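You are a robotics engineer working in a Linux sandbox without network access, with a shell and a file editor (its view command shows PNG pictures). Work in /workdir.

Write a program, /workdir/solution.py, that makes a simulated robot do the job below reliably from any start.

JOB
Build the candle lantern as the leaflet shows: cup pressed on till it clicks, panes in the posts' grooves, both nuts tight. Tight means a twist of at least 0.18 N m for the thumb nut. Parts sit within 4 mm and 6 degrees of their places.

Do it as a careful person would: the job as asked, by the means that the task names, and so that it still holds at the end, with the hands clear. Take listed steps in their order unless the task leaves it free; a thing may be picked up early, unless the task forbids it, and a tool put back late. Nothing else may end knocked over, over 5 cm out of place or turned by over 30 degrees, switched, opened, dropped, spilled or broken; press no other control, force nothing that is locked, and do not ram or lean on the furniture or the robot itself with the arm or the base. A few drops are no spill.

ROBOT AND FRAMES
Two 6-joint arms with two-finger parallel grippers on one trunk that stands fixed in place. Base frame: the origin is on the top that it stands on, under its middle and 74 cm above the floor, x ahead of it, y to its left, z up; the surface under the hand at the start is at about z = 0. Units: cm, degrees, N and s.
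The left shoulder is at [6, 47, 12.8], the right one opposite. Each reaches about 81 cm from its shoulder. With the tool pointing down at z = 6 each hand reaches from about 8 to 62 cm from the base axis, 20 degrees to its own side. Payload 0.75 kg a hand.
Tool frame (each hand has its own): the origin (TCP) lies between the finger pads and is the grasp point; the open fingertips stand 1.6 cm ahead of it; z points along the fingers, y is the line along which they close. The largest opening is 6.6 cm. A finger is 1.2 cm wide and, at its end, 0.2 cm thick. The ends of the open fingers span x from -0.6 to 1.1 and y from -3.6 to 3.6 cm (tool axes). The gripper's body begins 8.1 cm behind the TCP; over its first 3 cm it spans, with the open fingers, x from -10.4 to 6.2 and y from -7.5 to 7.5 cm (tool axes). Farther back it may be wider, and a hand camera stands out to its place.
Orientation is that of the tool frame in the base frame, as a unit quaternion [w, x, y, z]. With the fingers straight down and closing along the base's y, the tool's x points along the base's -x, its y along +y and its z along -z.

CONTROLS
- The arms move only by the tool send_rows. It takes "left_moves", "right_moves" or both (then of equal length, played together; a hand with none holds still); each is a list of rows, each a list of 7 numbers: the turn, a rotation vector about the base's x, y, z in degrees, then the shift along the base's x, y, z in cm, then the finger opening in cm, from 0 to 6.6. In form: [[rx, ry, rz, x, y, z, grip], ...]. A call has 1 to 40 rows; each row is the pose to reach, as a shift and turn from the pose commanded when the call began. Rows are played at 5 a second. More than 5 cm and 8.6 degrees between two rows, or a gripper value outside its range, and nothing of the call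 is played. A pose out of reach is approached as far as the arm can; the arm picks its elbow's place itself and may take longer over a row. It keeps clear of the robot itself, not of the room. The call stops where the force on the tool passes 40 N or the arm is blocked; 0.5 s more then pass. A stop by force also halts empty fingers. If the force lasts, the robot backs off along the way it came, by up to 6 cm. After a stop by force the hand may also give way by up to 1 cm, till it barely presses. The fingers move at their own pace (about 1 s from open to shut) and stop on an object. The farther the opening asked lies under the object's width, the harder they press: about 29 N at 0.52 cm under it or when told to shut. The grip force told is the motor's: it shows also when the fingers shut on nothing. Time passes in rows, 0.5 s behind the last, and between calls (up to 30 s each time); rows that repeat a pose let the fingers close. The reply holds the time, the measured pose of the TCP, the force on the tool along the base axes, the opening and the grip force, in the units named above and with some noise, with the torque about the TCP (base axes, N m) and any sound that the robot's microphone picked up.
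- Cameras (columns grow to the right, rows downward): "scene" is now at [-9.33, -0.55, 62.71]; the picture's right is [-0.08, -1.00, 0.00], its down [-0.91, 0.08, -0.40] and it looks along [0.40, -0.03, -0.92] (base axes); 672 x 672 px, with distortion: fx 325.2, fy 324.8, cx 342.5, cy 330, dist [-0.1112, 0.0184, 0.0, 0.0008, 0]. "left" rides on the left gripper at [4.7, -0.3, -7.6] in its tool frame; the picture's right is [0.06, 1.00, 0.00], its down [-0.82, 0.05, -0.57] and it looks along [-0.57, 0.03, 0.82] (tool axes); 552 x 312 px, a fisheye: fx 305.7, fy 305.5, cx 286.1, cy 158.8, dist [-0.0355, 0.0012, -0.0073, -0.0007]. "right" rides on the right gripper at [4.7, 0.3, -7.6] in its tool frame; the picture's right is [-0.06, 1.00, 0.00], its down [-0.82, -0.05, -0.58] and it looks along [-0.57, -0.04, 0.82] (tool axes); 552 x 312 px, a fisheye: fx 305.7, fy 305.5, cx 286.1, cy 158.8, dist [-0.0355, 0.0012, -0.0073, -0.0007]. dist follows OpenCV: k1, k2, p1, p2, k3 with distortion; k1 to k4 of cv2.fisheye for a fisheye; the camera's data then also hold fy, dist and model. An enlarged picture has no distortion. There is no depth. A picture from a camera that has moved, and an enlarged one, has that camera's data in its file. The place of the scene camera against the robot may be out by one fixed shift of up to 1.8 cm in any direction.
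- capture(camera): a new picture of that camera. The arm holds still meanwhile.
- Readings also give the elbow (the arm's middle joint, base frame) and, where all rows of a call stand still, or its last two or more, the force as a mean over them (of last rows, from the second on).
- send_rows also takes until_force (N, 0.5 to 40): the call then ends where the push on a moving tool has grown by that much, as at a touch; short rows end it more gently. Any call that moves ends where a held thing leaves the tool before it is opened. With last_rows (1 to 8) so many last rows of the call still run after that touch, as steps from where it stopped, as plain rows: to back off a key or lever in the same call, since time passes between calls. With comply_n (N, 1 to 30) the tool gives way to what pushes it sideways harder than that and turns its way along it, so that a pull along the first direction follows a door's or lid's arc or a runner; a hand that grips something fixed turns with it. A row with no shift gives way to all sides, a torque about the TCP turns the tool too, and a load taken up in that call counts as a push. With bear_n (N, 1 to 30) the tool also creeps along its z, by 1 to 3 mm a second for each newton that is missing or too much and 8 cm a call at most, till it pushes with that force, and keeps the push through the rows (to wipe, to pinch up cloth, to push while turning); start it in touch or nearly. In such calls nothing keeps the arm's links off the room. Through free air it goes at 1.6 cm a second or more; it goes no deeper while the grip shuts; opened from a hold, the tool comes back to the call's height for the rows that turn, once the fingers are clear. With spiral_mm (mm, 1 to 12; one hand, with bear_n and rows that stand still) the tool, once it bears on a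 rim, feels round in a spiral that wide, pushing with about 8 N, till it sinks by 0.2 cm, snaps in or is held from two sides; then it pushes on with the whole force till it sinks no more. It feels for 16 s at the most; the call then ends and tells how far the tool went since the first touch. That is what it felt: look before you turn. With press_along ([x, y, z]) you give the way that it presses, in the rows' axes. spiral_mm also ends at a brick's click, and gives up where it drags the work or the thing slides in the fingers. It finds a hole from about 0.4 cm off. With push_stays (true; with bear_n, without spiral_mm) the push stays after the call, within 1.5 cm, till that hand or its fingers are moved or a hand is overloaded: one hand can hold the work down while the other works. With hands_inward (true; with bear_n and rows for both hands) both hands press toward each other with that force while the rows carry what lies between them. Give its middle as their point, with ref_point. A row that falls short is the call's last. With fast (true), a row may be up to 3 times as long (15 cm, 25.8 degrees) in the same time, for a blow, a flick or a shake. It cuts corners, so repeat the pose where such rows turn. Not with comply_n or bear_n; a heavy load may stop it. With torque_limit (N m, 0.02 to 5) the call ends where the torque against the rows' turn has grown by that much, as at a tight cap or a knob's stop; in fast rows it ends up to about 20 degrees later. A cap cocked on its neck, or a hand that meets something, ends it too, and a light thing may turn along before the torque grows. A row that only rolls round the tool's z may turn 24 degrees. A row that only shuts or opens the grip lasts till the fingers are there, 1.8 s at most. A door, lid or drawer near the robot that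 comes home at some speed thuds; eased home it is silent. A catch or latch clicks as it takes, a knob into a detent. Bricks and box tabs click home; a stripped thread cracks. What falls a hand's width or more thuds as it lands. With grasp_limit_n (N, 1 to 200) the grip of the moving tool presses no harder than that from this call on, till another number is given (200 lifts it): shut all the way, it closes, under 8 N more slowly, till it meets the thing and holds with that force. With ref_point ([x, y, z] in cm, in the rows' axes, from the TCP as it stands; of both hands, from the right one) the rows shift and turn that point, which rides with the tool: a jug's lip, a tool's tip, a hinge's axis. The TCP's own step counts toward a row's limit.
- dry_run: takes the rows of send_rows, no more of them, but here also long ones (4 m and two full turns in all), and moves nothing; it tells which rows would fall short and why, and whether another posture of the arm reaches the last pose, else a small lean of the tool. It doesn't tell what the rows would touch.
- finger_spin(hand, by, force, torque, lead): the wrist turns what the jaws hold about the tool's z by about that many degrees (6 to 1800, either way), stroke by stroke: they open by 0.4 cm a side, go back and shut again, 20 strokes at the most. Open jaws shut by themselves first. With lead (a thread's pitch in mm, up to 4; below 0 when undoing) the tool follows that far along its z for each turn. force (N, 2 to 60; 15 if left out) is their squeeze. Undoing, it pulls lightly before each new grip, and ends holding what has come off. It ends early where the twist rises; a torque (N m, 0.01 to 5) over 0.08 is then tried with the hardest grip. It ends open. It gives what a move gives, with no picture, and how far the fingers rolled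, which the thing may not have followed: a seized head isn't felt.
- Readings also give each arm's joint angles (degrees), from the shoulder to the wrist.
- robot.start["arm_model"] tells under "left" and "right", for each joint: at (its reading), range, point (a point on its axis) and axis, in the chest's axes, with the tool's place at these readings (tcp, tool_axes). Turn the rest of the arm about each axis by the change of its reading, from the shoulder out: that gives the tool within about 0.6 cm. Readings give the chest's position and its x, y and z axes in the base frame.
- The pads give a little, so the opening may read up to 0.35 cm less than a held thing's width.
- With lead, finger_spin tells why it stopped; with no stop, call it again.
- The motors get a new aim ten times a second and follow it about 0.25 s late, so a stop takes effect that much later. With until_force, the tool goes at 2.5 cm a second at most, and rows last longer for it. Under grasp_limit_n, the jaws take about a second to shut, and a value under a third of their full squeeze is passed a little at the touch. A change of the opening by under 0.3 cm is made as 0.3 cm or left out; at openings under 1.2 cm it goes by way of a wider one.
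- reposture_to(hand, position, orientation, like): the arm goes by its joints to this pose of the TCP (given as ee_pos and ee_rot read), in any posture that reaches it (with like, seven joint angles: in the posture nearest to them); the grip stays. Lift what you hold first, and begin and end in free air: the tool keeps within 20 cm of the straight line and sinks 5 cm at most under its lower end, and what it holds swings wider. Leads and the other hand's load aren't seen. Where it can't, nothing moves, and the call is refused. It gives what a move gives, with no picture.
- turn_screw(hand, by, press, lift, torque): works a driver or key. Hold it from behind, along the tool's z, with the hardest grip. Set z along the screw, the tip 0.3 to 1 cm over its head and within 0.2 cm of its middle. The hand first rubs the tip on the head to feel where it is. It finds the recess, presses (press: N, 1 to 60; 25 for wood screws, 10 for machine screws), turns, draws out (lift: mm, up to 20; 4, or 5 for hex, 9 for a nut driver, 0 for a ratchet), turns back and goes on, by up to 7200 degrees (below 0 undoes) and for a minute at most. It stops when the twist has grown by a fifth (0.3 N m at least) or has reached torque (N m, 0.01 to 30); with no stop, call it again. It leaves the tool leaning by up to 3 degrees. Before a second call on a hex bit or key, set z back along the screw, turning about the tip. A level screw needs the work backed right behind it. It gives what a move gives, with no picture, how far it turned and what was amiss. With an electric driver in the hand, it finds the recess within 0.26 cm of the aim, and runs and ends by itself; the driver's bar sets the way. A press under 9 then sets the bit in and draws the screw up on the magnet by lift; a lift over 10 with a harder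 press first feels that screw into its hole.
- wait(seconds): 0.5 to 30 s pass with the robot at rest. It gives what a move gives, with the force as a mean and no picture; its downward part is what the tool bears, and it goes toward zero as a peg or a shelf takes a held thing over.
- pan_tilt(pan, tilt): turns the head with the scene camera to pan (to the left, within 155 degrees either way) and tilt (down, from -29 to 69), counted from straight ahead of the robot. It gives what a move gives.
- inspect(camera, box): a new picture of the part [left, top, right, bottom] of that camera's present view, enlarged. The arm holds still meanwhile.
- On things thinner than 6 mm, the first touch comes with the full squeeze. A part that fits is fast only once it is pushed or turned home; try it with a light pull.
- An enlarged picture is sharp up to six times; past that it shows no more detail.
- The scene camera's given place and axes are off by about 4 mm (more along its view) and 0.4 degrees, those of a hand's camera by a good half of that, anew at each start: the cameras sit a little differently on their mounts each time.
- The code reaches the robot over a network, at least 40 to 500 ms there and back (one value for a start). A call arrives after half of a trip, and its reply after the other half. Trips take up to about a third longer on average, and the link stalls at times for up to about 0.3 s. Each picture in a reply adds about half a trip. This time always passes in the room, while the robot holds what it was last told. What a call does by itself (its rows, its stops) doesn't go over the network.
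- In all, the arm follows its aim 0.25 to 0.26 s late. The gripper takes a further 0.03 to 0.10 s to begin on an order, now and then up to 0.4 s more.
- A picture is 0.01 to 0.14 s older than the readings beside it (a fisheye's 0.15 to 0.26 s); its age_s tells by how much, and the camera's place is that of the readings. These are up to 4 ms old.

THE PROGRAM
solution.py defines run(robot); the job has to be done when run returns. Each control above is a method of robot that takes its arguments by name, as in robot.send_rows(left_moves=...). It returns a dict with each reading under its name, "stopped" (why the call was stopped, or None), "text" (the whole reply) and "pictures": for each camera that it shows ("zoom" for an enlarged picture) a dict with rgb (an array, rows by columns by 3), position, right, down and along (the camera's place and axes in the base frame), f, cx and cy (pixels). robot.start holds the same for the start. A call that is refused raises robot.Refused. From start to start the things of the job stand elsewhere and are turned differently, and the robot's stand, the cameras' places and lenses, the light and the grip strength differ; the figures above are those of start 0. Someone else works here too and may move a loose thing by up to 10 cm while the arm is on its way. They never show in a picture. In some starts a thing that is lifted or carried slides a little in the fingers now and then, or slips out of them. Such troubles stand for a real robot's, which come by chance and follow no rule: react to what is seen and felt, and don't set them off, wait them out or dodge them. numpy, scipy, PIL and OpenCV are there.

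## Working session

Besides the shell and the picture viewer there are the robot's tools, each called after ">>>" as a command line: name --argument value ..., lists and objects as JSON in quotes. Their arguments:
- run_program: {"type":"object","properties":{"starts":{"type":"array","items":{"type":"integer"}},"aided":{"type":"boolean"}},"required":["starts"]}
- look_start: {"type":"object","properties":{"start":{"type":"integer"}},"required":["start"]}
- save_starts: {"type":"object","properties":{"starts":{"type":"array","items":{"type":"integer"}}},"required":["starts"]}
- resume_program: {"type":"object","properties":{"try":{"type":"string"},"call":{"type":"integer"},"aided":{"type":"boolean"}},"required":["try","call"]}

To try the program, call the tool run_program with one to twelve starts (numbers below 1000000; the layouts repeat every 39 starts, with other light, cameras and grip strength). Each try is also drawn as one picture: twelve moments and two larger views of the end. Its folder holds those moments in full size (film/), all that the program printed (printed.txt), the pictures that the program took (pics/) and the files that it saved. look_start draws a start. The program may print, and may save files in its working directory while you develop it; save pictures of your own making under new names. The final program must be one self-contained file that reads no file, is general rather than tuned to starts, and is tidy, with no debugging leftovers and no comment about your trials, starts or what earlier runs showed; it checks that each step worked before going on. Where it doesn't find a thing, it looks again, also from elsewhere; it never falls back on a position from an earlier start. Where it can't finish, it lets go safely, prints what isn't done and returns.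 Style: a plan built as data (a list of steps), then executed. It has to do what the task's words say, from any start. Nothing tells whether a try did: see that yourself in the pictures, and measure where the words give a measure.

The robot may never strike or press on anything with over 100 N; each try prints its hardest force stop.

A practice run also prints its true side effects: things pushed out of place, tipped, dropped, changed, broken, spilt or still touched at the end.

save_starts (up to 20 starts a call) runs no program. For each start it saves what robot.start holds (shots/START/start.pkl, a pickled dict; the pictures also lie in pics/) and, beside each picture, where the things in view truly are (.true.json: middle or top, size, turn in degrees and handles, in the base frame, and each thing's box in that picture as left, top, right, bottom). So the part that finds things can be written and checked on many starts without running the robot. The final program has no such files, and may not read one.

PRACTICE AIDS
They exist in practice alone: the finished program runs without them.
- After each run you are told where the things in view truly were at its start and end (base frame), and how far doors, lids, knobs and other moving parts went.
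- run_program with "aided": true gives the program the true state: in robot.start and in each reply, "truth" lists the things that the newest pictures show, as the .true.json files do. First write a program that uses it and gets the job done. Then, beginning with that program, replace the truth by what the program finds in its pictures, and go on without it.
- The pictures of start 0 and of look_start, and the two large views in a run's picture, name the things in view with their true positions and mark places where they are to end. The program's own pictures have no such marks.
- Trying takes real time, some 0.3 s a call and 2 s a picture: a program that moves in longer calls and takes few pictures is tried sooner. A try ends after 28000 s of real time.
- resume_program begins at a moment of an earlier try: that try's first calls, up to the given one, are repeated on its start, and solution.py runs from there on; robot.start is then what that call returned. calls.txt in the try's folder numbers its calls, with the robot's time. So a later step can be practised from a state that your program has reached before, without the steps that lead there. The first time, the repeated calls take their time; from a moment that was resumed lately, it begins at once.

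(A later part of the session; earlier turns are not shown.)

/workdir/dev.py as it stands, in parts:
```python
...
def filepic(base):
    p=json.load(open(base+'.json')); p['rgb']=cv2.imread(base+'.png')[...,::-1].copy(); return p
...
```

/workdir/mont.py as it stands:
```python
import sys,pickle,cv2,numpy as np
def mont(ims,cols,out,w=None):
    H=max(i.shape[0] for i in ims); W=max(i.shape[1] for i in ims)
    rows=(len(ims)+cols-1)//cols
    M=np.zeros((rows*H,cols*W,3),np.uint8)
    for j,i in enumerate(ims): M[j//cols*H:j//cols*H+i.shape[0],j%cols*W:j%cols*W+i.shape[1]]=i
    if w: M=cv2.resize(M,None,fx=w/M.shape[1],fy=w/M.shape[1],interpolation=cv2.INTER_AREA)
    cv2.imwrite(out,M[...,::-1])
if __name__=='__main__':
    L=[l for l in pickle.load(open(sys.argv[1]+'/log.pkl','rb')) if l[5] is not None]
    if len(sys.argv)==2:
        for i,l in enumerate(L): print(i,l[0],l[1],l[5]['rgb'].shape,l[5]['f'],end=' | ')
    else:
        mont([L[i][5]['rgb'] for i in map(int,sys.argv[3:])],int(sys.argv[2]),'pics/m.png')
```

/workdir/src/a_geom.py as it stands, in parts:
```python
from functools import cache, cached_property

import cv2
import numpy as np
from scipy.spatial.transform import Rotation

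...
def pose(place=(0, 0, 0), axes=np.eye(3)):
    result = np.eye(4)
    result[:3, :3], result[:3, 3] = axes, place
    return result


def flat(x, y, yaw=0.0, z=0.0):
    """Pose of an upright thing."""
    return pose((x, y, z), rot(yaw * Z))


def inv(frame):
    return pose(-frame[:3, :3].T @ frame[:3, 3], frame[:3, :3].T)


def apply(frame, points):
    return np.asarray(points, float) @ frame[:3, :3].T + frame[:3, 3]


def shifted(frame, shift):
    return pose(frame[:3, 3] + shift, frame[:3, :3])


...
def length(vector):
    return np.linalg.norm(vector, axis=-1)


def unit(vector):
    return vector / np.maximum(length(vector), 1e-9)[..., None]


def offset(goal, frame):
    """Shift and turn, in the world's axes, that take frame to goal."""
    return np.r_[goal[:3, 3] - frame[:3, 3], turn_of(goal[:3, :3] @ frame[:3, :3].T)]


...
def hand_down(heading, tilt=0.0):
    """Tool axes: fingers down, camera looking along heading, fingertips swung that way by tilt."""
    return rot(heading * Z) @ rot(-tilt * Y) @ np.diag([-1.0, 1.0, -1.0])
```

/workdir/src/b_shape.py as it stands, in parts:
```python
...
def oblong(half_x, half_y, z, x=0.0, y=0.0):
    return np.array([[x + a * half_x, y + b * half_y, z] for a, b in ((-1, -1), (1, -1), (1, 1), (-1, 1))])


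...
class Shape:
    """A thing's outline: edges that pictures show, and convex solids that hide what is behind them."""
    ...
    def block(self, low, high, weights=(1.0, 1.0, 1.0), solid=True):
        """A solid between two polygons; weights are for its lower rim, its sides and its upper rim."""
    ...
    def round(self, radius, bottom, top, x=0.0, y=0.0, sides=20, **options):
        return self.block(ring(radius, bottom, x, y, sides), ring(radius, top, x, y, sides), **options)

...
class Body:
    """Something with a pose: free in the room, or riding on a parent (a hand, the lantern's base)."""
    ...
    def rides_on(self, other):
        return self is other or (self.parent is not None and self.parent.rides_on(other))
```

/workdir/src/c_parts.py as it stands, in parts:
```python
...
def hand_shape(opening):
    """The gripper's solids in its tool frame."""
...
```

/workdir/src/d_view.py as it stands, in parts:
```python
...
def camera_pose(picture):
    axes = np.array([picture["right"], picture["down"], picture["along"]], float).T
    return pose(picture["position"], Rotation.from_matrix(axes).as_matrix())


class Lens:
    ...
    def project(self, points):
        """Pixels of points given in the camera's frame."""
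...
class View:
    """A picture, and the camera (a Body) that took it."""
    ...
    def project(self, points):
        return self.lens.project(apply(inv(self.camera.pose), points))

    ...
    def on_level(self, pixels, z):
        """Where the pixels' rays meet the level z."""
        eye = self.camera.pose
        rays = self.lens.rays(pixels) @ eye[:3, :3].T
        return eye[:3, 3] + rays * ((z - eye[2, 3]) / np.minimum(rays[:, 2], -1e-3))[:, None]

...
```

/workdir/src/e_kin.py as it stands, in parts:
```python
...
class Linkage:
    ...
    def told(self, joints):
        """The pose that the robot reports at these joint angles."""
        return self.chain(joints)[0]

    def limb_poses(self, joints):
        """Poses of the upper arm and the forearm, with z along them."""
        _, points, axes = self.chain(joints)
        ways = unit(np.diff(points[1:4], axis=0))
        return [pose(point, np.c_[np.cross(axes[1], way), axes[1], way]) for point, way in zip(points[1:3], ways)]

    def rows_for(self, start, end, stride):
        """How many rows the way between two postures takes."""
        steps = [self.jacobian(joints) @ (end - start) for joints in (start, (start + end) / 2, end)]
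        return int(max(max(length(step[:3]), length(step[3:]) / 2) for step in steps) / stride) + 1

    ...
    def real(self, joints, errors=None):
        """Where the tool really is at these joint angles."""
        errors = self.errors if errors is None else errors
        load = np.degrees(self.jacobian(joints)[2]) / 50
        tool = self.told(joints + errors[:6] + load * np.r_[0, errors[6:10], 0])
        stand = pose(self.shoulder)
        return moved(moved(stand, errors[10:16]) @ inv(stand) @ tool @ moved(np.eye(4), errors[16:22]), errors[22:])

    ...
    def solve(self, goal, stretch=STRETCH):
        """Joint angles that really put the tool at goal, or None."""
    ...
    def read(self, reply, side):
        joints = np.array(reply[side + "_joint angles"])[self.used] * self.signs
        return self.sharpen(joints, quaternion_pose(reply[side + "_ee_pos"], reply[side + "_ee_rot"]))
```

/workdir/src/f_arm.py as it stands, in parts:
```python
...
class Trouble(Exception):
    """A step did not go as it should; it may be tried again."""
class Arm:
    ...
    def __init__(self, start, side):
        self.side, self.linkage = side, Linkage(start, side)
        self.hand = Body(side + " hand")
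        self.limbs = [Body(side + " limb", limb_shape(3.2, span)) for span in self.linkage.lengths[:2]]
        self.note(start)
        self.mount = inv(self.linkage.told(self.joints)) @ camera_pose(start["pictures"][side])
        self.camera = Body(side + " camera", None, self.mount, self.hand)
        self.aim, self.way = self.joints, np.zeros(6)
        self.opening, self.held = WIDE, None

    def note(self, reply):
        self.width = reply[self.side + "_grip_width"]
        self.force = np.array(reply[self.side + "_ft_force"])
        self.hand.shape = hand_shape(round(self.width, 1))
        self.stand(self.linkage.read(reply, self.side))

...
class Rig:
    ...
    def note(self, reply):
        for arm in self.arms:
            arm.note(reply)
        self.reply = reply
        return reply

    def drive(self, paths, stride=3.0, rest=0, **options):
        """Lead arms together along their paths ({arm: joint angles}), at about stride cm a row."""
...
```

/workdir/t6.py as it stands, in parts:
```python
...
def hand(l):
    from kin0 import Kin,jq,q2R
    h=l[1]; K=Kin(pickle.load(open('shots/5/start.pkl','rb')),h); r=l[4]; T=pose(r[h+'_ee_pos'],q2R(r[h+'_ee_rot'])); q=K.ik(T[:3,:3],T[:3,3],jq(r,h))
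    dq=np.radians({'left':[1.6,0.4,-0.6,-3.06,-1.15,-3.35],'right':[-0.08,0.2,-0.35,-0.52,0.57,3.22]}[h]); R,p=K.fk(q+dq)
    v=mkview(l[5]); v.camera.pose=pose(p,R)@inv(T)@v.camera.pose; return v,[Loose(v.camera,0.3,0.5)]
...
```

View /workdir/pics/m.png

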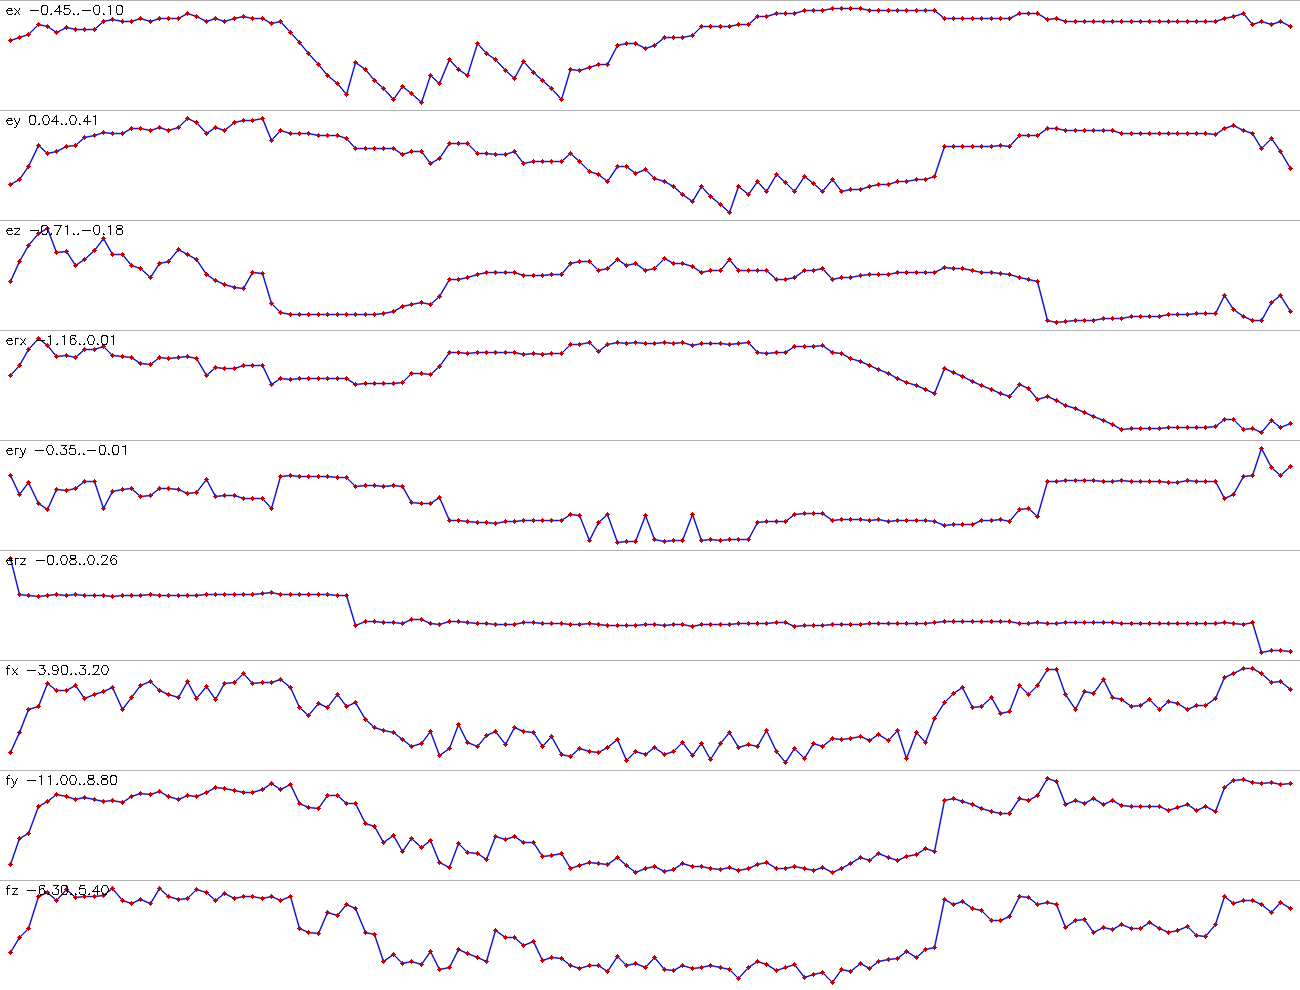

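```bash
cd /workdir; cat > solution.py <<'E'
import sys; sys.path.insert(0,'/workdir')
from dev import *
def run(robot):
    rig=Rig(robot); tip=pose((0,0,10)); P=Arm.PLAY.copy()
    rig.drive({rig.left:[np.array([0,-20,80,0,120,0.])]})
    for arm,(x,y,z,h) in((rig.right,(18,-6,25,30)),(rig.right,(18,-8,19,120)),(rig.left,(22,12,19,-30))):
        if arm is rig.left: rig.drive({rig.right:[np.array([0,-20,80,0,120,0.])]})
        g0=pose((x,y,z),hand_down(h))
        for name,dz,gain,play,n in(('full',0.15,1,1,1),('tr1',0.15,1,1,1),('tr.6',0.15,0.6,1,1),('tr.6 noplay',0.15,0.6,0,1),('tr.6 .3',0.3,0.6,1,2),('tr.6 .3 noplay',0.3,0.6,0,2),('tr.7 flat',0.0,0.7,1,1),('tr.7 flat np',0.0,0.7,0,1),('tr.7 flat half',0.0,0.7,0.5,1)):
            arm.PLAY=P
            rig.drive({arm:[arm.linkage.solve(shifted(g0,[0.2,0.2,2]))]}); rig.drive({arm:[arm.linkage.solve(shifted(g0,[0.2,0.2,1]))]}); g=shifted(g0,1*Z); E=[]
            arm.PLAY=P*play
            for k in range(12):
                e=offset(g@tip,arm.hand.pose@tip); g=shifted(g,-dz*Z)
                t=g if name=='full' else shifted(arm.hand.pose,e[:3]*gain*[1,1,0.5]-dz*Z)
                q=arm.linkage.solve(t); rig.drive({arm:list(np.linspace(arm.joints,q,n+1)[1:])})
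                E.append(offset(arm.hand.pose@tip,g@tip))
            E=np.array(E)
            print(arm.side[0],z,name.ljust(16),'rms',np.sqrt((E[3:]**2).mean(0)),length(E[:,:2]))
E
```

```text
(no output)
```

>>> run_program --starts '[5]'

```text
start 5: the program ran to its end; ended at 326 s after 380 calls; force stops 0; side effects: none; picture: runs/010_start5/film.png
truly, at the start (base frame, cm): lantern base middle [31.1, -0.7, 9.5], turned -163.0 degrees; beeswax candle middle [14.0, -1.1, 3.5], turned 154.0 degrees; corner post middle [42.5, 30.4, 8.5], turned -90.0 degrees; glass pane middle [40.5, -24.4, 7.0], turned 0.0 degrees; corner post middle [42.5, 24.8, 8.5], turned 0.0 degrees; glass pane middle [40.5, -29.4, 7.0], turned 0.0 degrees; corner post middle [42.5, 19.2, 8.5], turned -90.0 degrees; glass pane middle [40.5, -34.6, 7.0], turned 0.0 degrees; corner post middle [42.5, 13.6, 8.5], turned 180.0 degrees; glass pane middle [40.5, -39.4, 7.0], turned 0.0 degrees; top frame middle [13.7, 26.9, 0.8], turned -157.0 degrees; copper hood middle [24.9, -26.6, 2.8], turned 123.0 degrees; strap handle middle [29.8, -45.3, 3.8], turned -92.0 degrees; candle cup middle [12.7, -19.2, 1.7], turned 74.0 degrees; thumb nut middle [24.4, -13.4, 0.8], turned 17.0 degrees; thumb nut middle [43.1, -49.9, 0.8], turned 27.0 degrees
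truly, at the end (base frame, cm): lantern base middle [31.1, -0.7, 9.5], turned -163.0 degrees; beeswax candle middle [14.0, -1.1, 3.5], turned 154.0 degrees; corner post middle [42.5, 30.4, 8.5], turned -90.0 degrees; glass pane middle [40.5, -24.4, 7.0], turned 0.0 degrees; corner post middle [42.5, 24.8, 8.5], turned 0.0 degrees; glass pane middle [40.5, -29.4, 7.0], turned 0.0 degrees; corner post middle [42.5, 19.2, 8.5], turned -90.0 degrees; glass pane middle [40.5, -34.6, 7.0], turned 0.0 degrees; corner post middle [42.5, 13.6, 8.5], turned 180.0 degrees; glass pane middle [40.5, -39.4, 7.0], turned 0.0 degrees; top frame middle [13.7, 26.9, 0.8], turned -157.0 degrees; copper hood middle [24.9, -26.6, 2.8], turned 123.0 degrees; strap handle middle [29.8, -45.3, 3.8], turned -92.0 degrees; candle cup middle [12.7, -19.2, 1.7], turned 74.0 degrees; thumb nut middle [24.4, -13.4, 0.8], turned 17.0 degrees; thumb nut middle [43.1, -49.9, 0.8], turned 27.0 degrees
  rms [0.05 0.07 0.1  0.22 0.14 0.27] [0.22 0.12 0.06 0.06 0.2  0.08 0.05 0.04 0.05 0.03 0.05 0.1 ]
r 25 tr.7 flat np     rms [0.05 0.03 0.02 0.06 0.12 0.1 ] [0.13 0.1  0.06 0.05 0.05 0.04 0.05 0.05 0.05 0.06 0.07 0.07]
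r 25 tr.7 flat half   rms [0.07 0.06 0.07 0.46 0.23 0.11] [0.34 0.11 0.05 0.12 0.15 0.08 0.07 0.09 0.09 0.08 0.06 0.05]
r 19 full             rms [0.02 0.04 0.07 0.17 0.09 0.03] [0.06 0.06 0.11 0.08 0.01 0.02 0.03 0.03 0.02 0.05 0.02 0.08]
r 19 tr1              rms [0.07 0.1  0.1  0.16 0.13 0.19] [0.11 0.04 0.11 0.11 0.15 0.05 0.08 0.08 0.13 0.15 0.15 0.11]
r 19 tr.6             rms [0.02 0.03 0.06 0.08 0.15 0.1 ] [0.1  0.04 0.1  0.04 0.02 0.   0.03 0.02 0.02 0.06 0.05 0.05]
r 19 tr.6 noplay      rms [0.06 0.06 0.09 0.42 0.02 0.09] [0.27 0.19 0.17 0.12 0.05 0.07 0.07 0.07 0.11 0.09 0.06 0.08]
r 19 tr.6 .3          rms [0.04 0.06 0.09 0.17 0.18 0.17] [0.14 0.07 0.03 0.07 0.02 0.05 0.03 0.1  0.09 0.08 0.04 0.09]
r 19 tr.6 .3 noplay   rms [0.07 0.06 0.15 0.64 0.11 0.37] [0.24 0.18 0.13 0.07 0.06 0.07 0.1  0.09 0.09 0.14 0.07 0.1 ]
r 19 tr.7 flat        rms [0.06 0.05 0.08 0.25 0.05 0.  ] [0.15 0.01 0.02 0.03 0.03 0.17 0.06 0.11 0.08 0.04 0.04 0.07]
r 19 tr.7 flat np     rms [0.06 0.04 0.15 0.3  0.15 0.05] [0.14 0.14 0.11 0.11 0.08 0.04 0.06 0.08 0.07 0.07 0.06 0.07]
r 19 tr.7 flat half   rms [0.02 0.04 0.02 0.21 0.06 0.  ] [0.16 0.1  0.02 0.02 0.02 0.03 0.03 0.05 0.06 0.05 0.05 0.1 ]
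l 19 full             rms [0.06 0.07 0.08 0.14 0.22 0.2 ] [0.08 0.05 0.06 0.15 0.01 0.11 0.07 0.12 0.05 0.05 0.13 0.05]
l 19 tr1              rms [0.06 0.06 0.09 0.27 0.42 0.06] [0.09 0.04 0.01 0.03 0.03 0.05 0.07 0.01 0.11 0.06 0.16 0.13]
l 19 tr.6             rms [0.04 0.02 0.02 0.42 0.1  0.07] [0.21 0.12 0.03 0.02 0.02 0.02 0.04 0.06 0.08 0.05 0.05 0.05]
l 19 tr.6 noplay      rms [0.06 0.05 0.11 0.39 0.39 0.06] [0.11 0.1  0.07 0.05 0.08 0.1  0.08 0.09 0.07 0.06 0.04 0.06]
l 19 tr.6 .3          rms [0.04 0.07 0.18 0.86 0.31 0.07] [0.17 0.05 0.04 0.07 0.07 0.03 0.05 0.09 0.08 0.05 0.15 0.1 ]
l 19 tr.6 .3 noplay   rms [0.04 0.05 0.15 0.62 0.41 0.27] [0.02 0.01 0.06 0.06 0.08 0.05 0.06 0.06 0.06 0.07 0.04 0.05]
l 19 tr.7 flat        rms [0.05 0.06 0.07 0.2  0.22 0.15] [0.22 0.04 0.14 0.13 0.07 0.02 0.04 0.08 0.07 0.02 0.15 0.02]
l 19 tr.7 flat np     rms [0.04 0.09 0.12 0.59 0.18 0.13] [0.36 0.05 0.05 0.05 0.05 0.05 0.04 0.01 0.12 0.24 0.13 0.02]
l 19 tr.7 flat half   rms [0.06 0.08 0.07 0.14 0.31 0.42] [0.14 0.05 0.07 0.12 0.12 0.1  0.08 0.11 0.1  0.09 0.06 0.09]
```

```bash
cd /workdir
cat > src/g_plan.py <<'E'


# ---------------------------------------------------------------- free space

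def box_around(shape, frame):
    middle, half = shape.bounds
    return np.r_[apply(frame, middle), np.abs(frame[:3, :3]) @ half]


class Space:
    """Where one arm may go among the things as they stand, with a load (shapes, and their poses in the hand)."""

    def __init__(self, arm, things, opening=None, load=None):
        self.arm, self.linkage = arm, arm.linkage
        riding = [thing for thing in things if thing.rides_on(arm.hand)]
        self.load = [(thing.shape, inv(arm.hand.pose) @ thing.pose) for thing in riding] if load is None else load
        self.hand = arm.hand.shape if opening is None else hand_shape(round(opening, 1))
        self.fixed = [(thing.shape, thing.pose) for thing in things if thing not in (*riding, arm.hand, *arm.limbs)]
        self.boxes = np.array([box_around(*item) for item in self.fixed])
        self.own = np.array([thing is arm.pedestal for thing in things if thing not in (*riding, arm.hand, *arm.limbs)])

    def distance(self, shape, frame, skip=False):
        box = box_around(shape, frame)
        near = np.all(np.abs(self.boxes[:, :3] - box[:3]) < self.boxes[:, 3:] + box[3:] + FAR, 1) & ~np.array(skip)
        return min([FAR] + [gap(shape, frame, *self.fixed[k]) for k in np.flatnonzero(near)])

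    def clearance(self, joints, table=True):
        """How near the arm and its load come to anything, up to FAR."""
        if joints is None:
            return -FAR
        tool = self.linkage.real(joints)
        moving = [(self.hand, tool), *[(shape, tool @ local) for shape, local in self.load]]
        result = min(self.distance(shape, frame) for shape, frame in moving)
        for limb, frame in zip(self.arm.limbs, self.linkage.limb_poses(joints)):
            result = min(result, self.distance(limb.shape, frame, self.own) - 0.5)
        if table:
            result = min(result, *[apply(frame, shape.cloud)[:, 2].min() for shape, frame in moving])
        return result

    def open_between(self, start, end, margin):
        count = self.linkage.rows_for(start, end, 1.6)
        shares = np.arange(1, count + 1) / (count + 1)
        order = np.argsort(np.arange(count) * 0.618 % 1)
        return all(self.clearance(start + (end - start) * share) >= margin for share in shares[order])

    def route(self, goal):
        """Postures that lead from where the arm is to the goal posture, clear of everything."""
        random, ends = np.random.default_rng(0), [self.arm.joints, goal]
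        nodes, clear = list(ends), [self.clearance(joints) for joints in ends]
        known = {}
        for attempt in range(4):
            for joints in self.stopovers(ends, random, 12 + 20 * attempt):
                if self.clearance(joints) > 2.0:
                    nodes.append(joints)
                    clear.append(2.0)
            places = np.array([np.r_[self.linkage.told(joints)[:3, 3], joints[3:] / 8] for joints in nodes])
            costs = length(places[:, None] - places) + 3.0
            while True:
                for (a, b), is_open in known.items():
                    costs[a, b] = costs[b, a] = costs[a, b] * is_open
                before = dijkstra(costs, indices=0, return_predecessors=True)[1]
                if before[1] < 0:
                    break
                chain = [1]
                while chain[0]:
                    chain.insert(0, before[chain[0]])
                for a, b in zip(chain, chain[1:]):
                    if (a, b) not in known:
                        known[a, b] = self.open_between(nodes[a], nodes[b], min(2.0, clear[a], clear[b]) - 0.2)
                    if not known[a, b]:
                        break
                else:
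                    return [nodes[k] for k in chain[1:]]
        raise Trouble(f"the {self.arm.side} arm has no free way")

    def stopovers(self, ends, random, count):
        """Postures above both ends, and others between and around them."""
        for end, rise in product(ends, (3, 7, 12, 18)):
            yield self.linkage.solve(shifted(self.linkage.real(end), rise * Z))
        for _ in range(count):
            joints = ends[0] + (ends[1] - ends[0]) * random.choice([0, 1, random.random()])
            tool = self.linkage.real(joints)
            inward = unit((self.linkage.shoulder - tool[:3, 3]) * [1, 1, 0])
            place = tool[:3, 3] + inward * random.uniform(0, 16) + random.normal(0, 4, 3)
            place[2] = random.uniform(min(tool[2, 3], 30), 37)
            found = self.linkage.solve(pose(place, tool[:3, :3]))
            if found is not None and abs(found[5] - joints[5]) < 90:
                yield found
E
python - <<'E'
s=open('/workdir/src/a_geom.py').read()
s=s.replace("from functools import cache, cached_property\n","from functools import cache, cached_property\nfrom itertools import product\n")
s=s.replace("from scipy.spatial","from scipy.sparse.csgraph import dijkstra\nfrom scipy.spatial")
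open('/workdir/src/a_geom.py','w').write(s)
s=open('/workdir/src/c_parts.py').read()
s+='''

def pedestal_shape():
    return Shape().round(11.0, 0, 1.2, sides=8, weights=(0, 0, 0)).round(7.5, 0, 14, sides=8, weights=(0, 0, 0))


def mast_shape(head):
    shape = Shape().round(5.7, 0, 2.5, sides=12, weights=(0, 0, 0))
    return shape.block(oblong(3, 3, 0), oblong(3, 3, head[2] - 8, head[0] - 3, head[1]), weights=(0, 0, 0))
'''
open('/workdir/src/c_parts.py','w').write(s)
s=open('/workdir/src/f_arm.py').read()
s=s.replace("        self.note(start)\n","        self.pedestal = Body(side + \" pedestal\", pedestal_shape(), flat(*self.linkage.shoulder[:2]))\n        self.note(start)\n")
open('/workdir/src/f_arm.py','w').write(s)
E
cat > t9.py <<'E'
from dev import *
p=filepic('runs/008_start5/pics/280_scene'); cam=Body('c',None,camera_pose(p)); v=View(p,cam); print(cam.place)
im=cv2.resize(p['rgb'],None,fx=1.8,fy=1.8)
for sh,fr in((mast_shape(cam.place),np.eye(4)),(pedestal_shape(),flat(6,47)),(pedestal_shape(),flat(6,-47))):
    for q in v.project(apply(fr,sh.cloud)): cv2.circle(im,tuple(int(a) for a in q*1.8),1,(0,255,0),-1)
mont([im],1,'pics/m.png')
print(v.on_level([[262,200],[450,174],[100,185],[110,135],[565,105],[20,545]],0))
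for z in(20,25,30): print(v.on_level([[232,30],[452,14]],z))
E
python t9.py
```

```text
[-9.05 -0.76 62.94]
[[ 53.1    9.4   -0.  ]
 [ 56.53 -31.99   0.  ]
 [ 63.33  46.61   0.  ]
 [ 80.99  47.62   0.  ]
 [ 80.24 -69.8   -0.  ]
 [ -9.6   48.38   0.  ]]
[[ 83.55  12.38  20.  ]
 [ 85.48 -35.39  20.  ]]
[[ 72.77  10.85  25.  ]
 [ 74.48 -31.36  25.  ]]
[[ 61.98   9.32  30.  ]
 [ 63.47 -27.32  30.  ]]
```

View /workdir/pics/m.png

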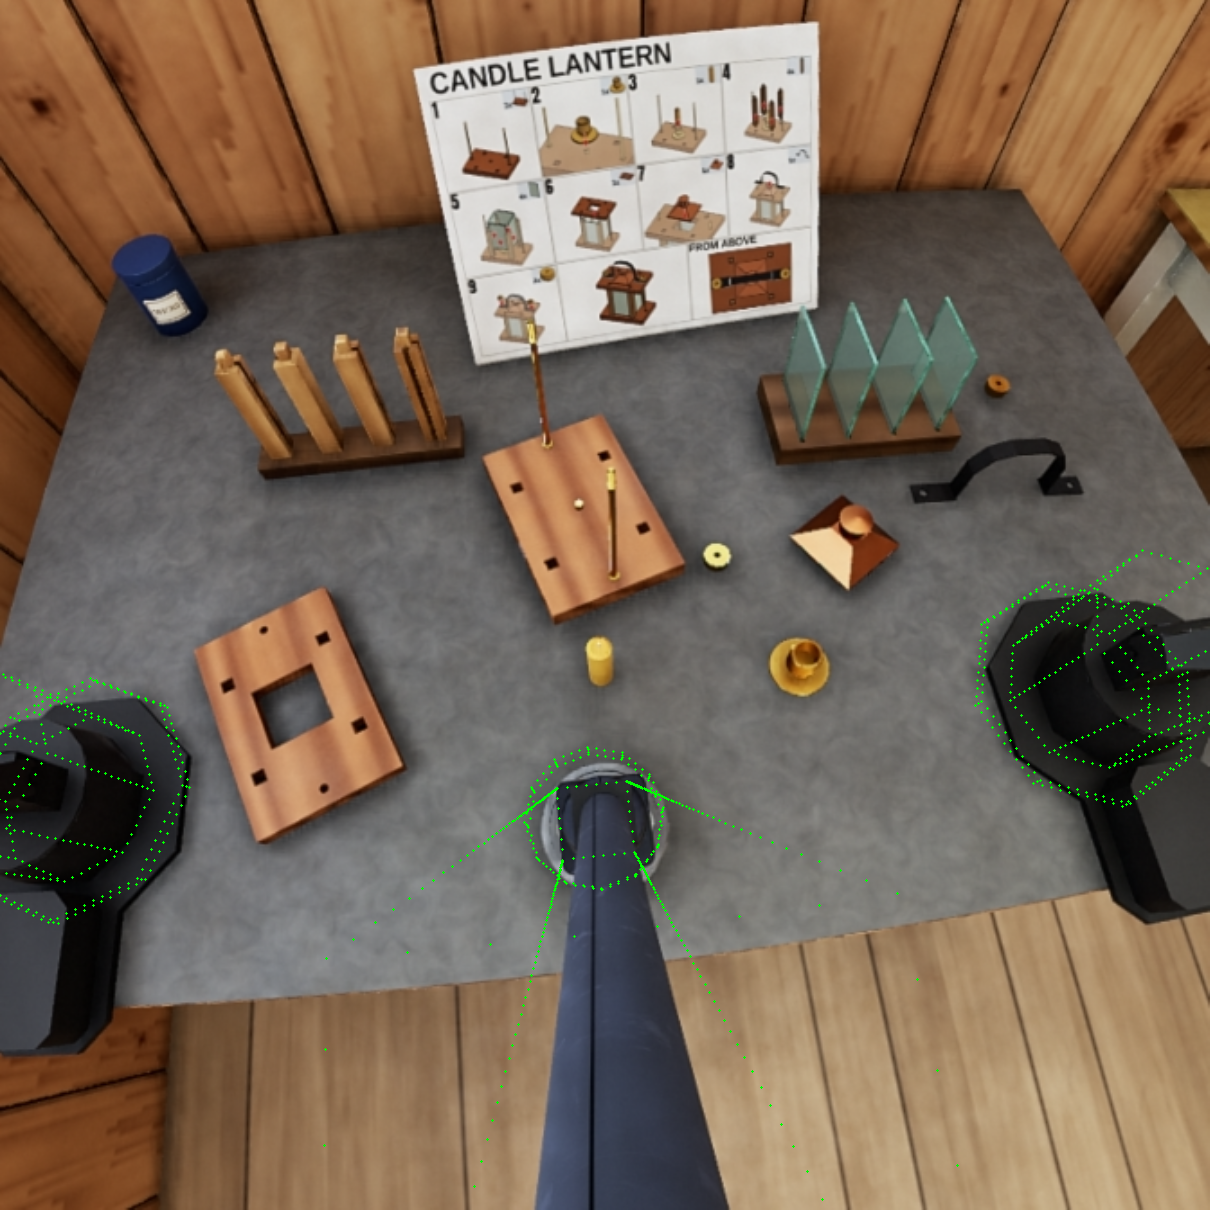

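```bash
cd /workdir; sed -n '270,284p' runs/008_start5/calls.txt; sed -n '1,3p;245,252p' runs/008_start5/calls.txt; wc -l runs/008_start5/calls.txt; cat runs/008_start5/pics/280_scene.json; python - <<'E'
import json,pickle
t=json.load(open('/workdir/shots/5/pics/000_scene.true.json'))
print(t.keys()); 
for x in t['things'][:5]: print(x)
E
```

```text
1 4.3 s send_rows
2 5.0 s send_rows
3 5.8 s send_rows
245 210.1 s send_rows
246 210.1 s inspect
247 210.2 s inspect
248 210.3 s capture
249 210.4 s capture
249 runs/008_start5/calls.txt
{"position": [-9.05, -0.76, 62.94], "right": [-0.109, -0.994, 0.0], "down": [-0.8955, 0.0982, -0.4342], "along": [0.4316, -0.0473, -0.9008], "f": 400.5, "cx": 342.5, "cy": 330.0, "fy": 400.1, "dist": [-0.1112, 0.0184, 0.0, 0.0008, 0], "model": "radial", "age_s": 0.029}dict_keys(['time_s', 'things'])
{'name': 'lantern base', 'centre': [31.1, -0.7, 9.5], 'size': [20.0, 13.6, 19.0], 'yaw': -163.0, 'tilt': 0, 'foot_top_z': [0.0, 19.0], 'box': [267, 177, 380, 347]}
{'name': 'beeswax candle', 'centre': [14.0, -1.1, 3.5], 'size': [2.1, 2.0, 7.0], 'yaw': 154.0, 'tilt': 0, 'foot_top_z': [0.0, 7.0], 'box': [326, 354, 341, 381]}
{'name': 'corner post', 'centre': [42.5, 30.4, 8.5], 'size': [2.2, 2.2, 16.0], 'yaw': -90.0, 'tilt': 0, 'foot_top_z': [0.5, 16.5], 'box': [117, 192, 164, 256]}
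{'name': 'glass pane', 'centre': [40.5, -24.4, 7.0], 'size': [8.3, 0.3, 12.9], 'yaw': 0.0, 'tilt': 1, 'foot_top_z': [0.5, 13.4], 'box': [434, 170, 460, 246]}
{'name': 'corner post', 'centre': [42.5, 24.8, 8.5], 'size': [2.2, 2.2, 16.0], 'yaw': 0.0, 'tilt': 0, 'foot_top_z': [0.5, 16.5], 'box': [150, 188, 192, 252]}
```

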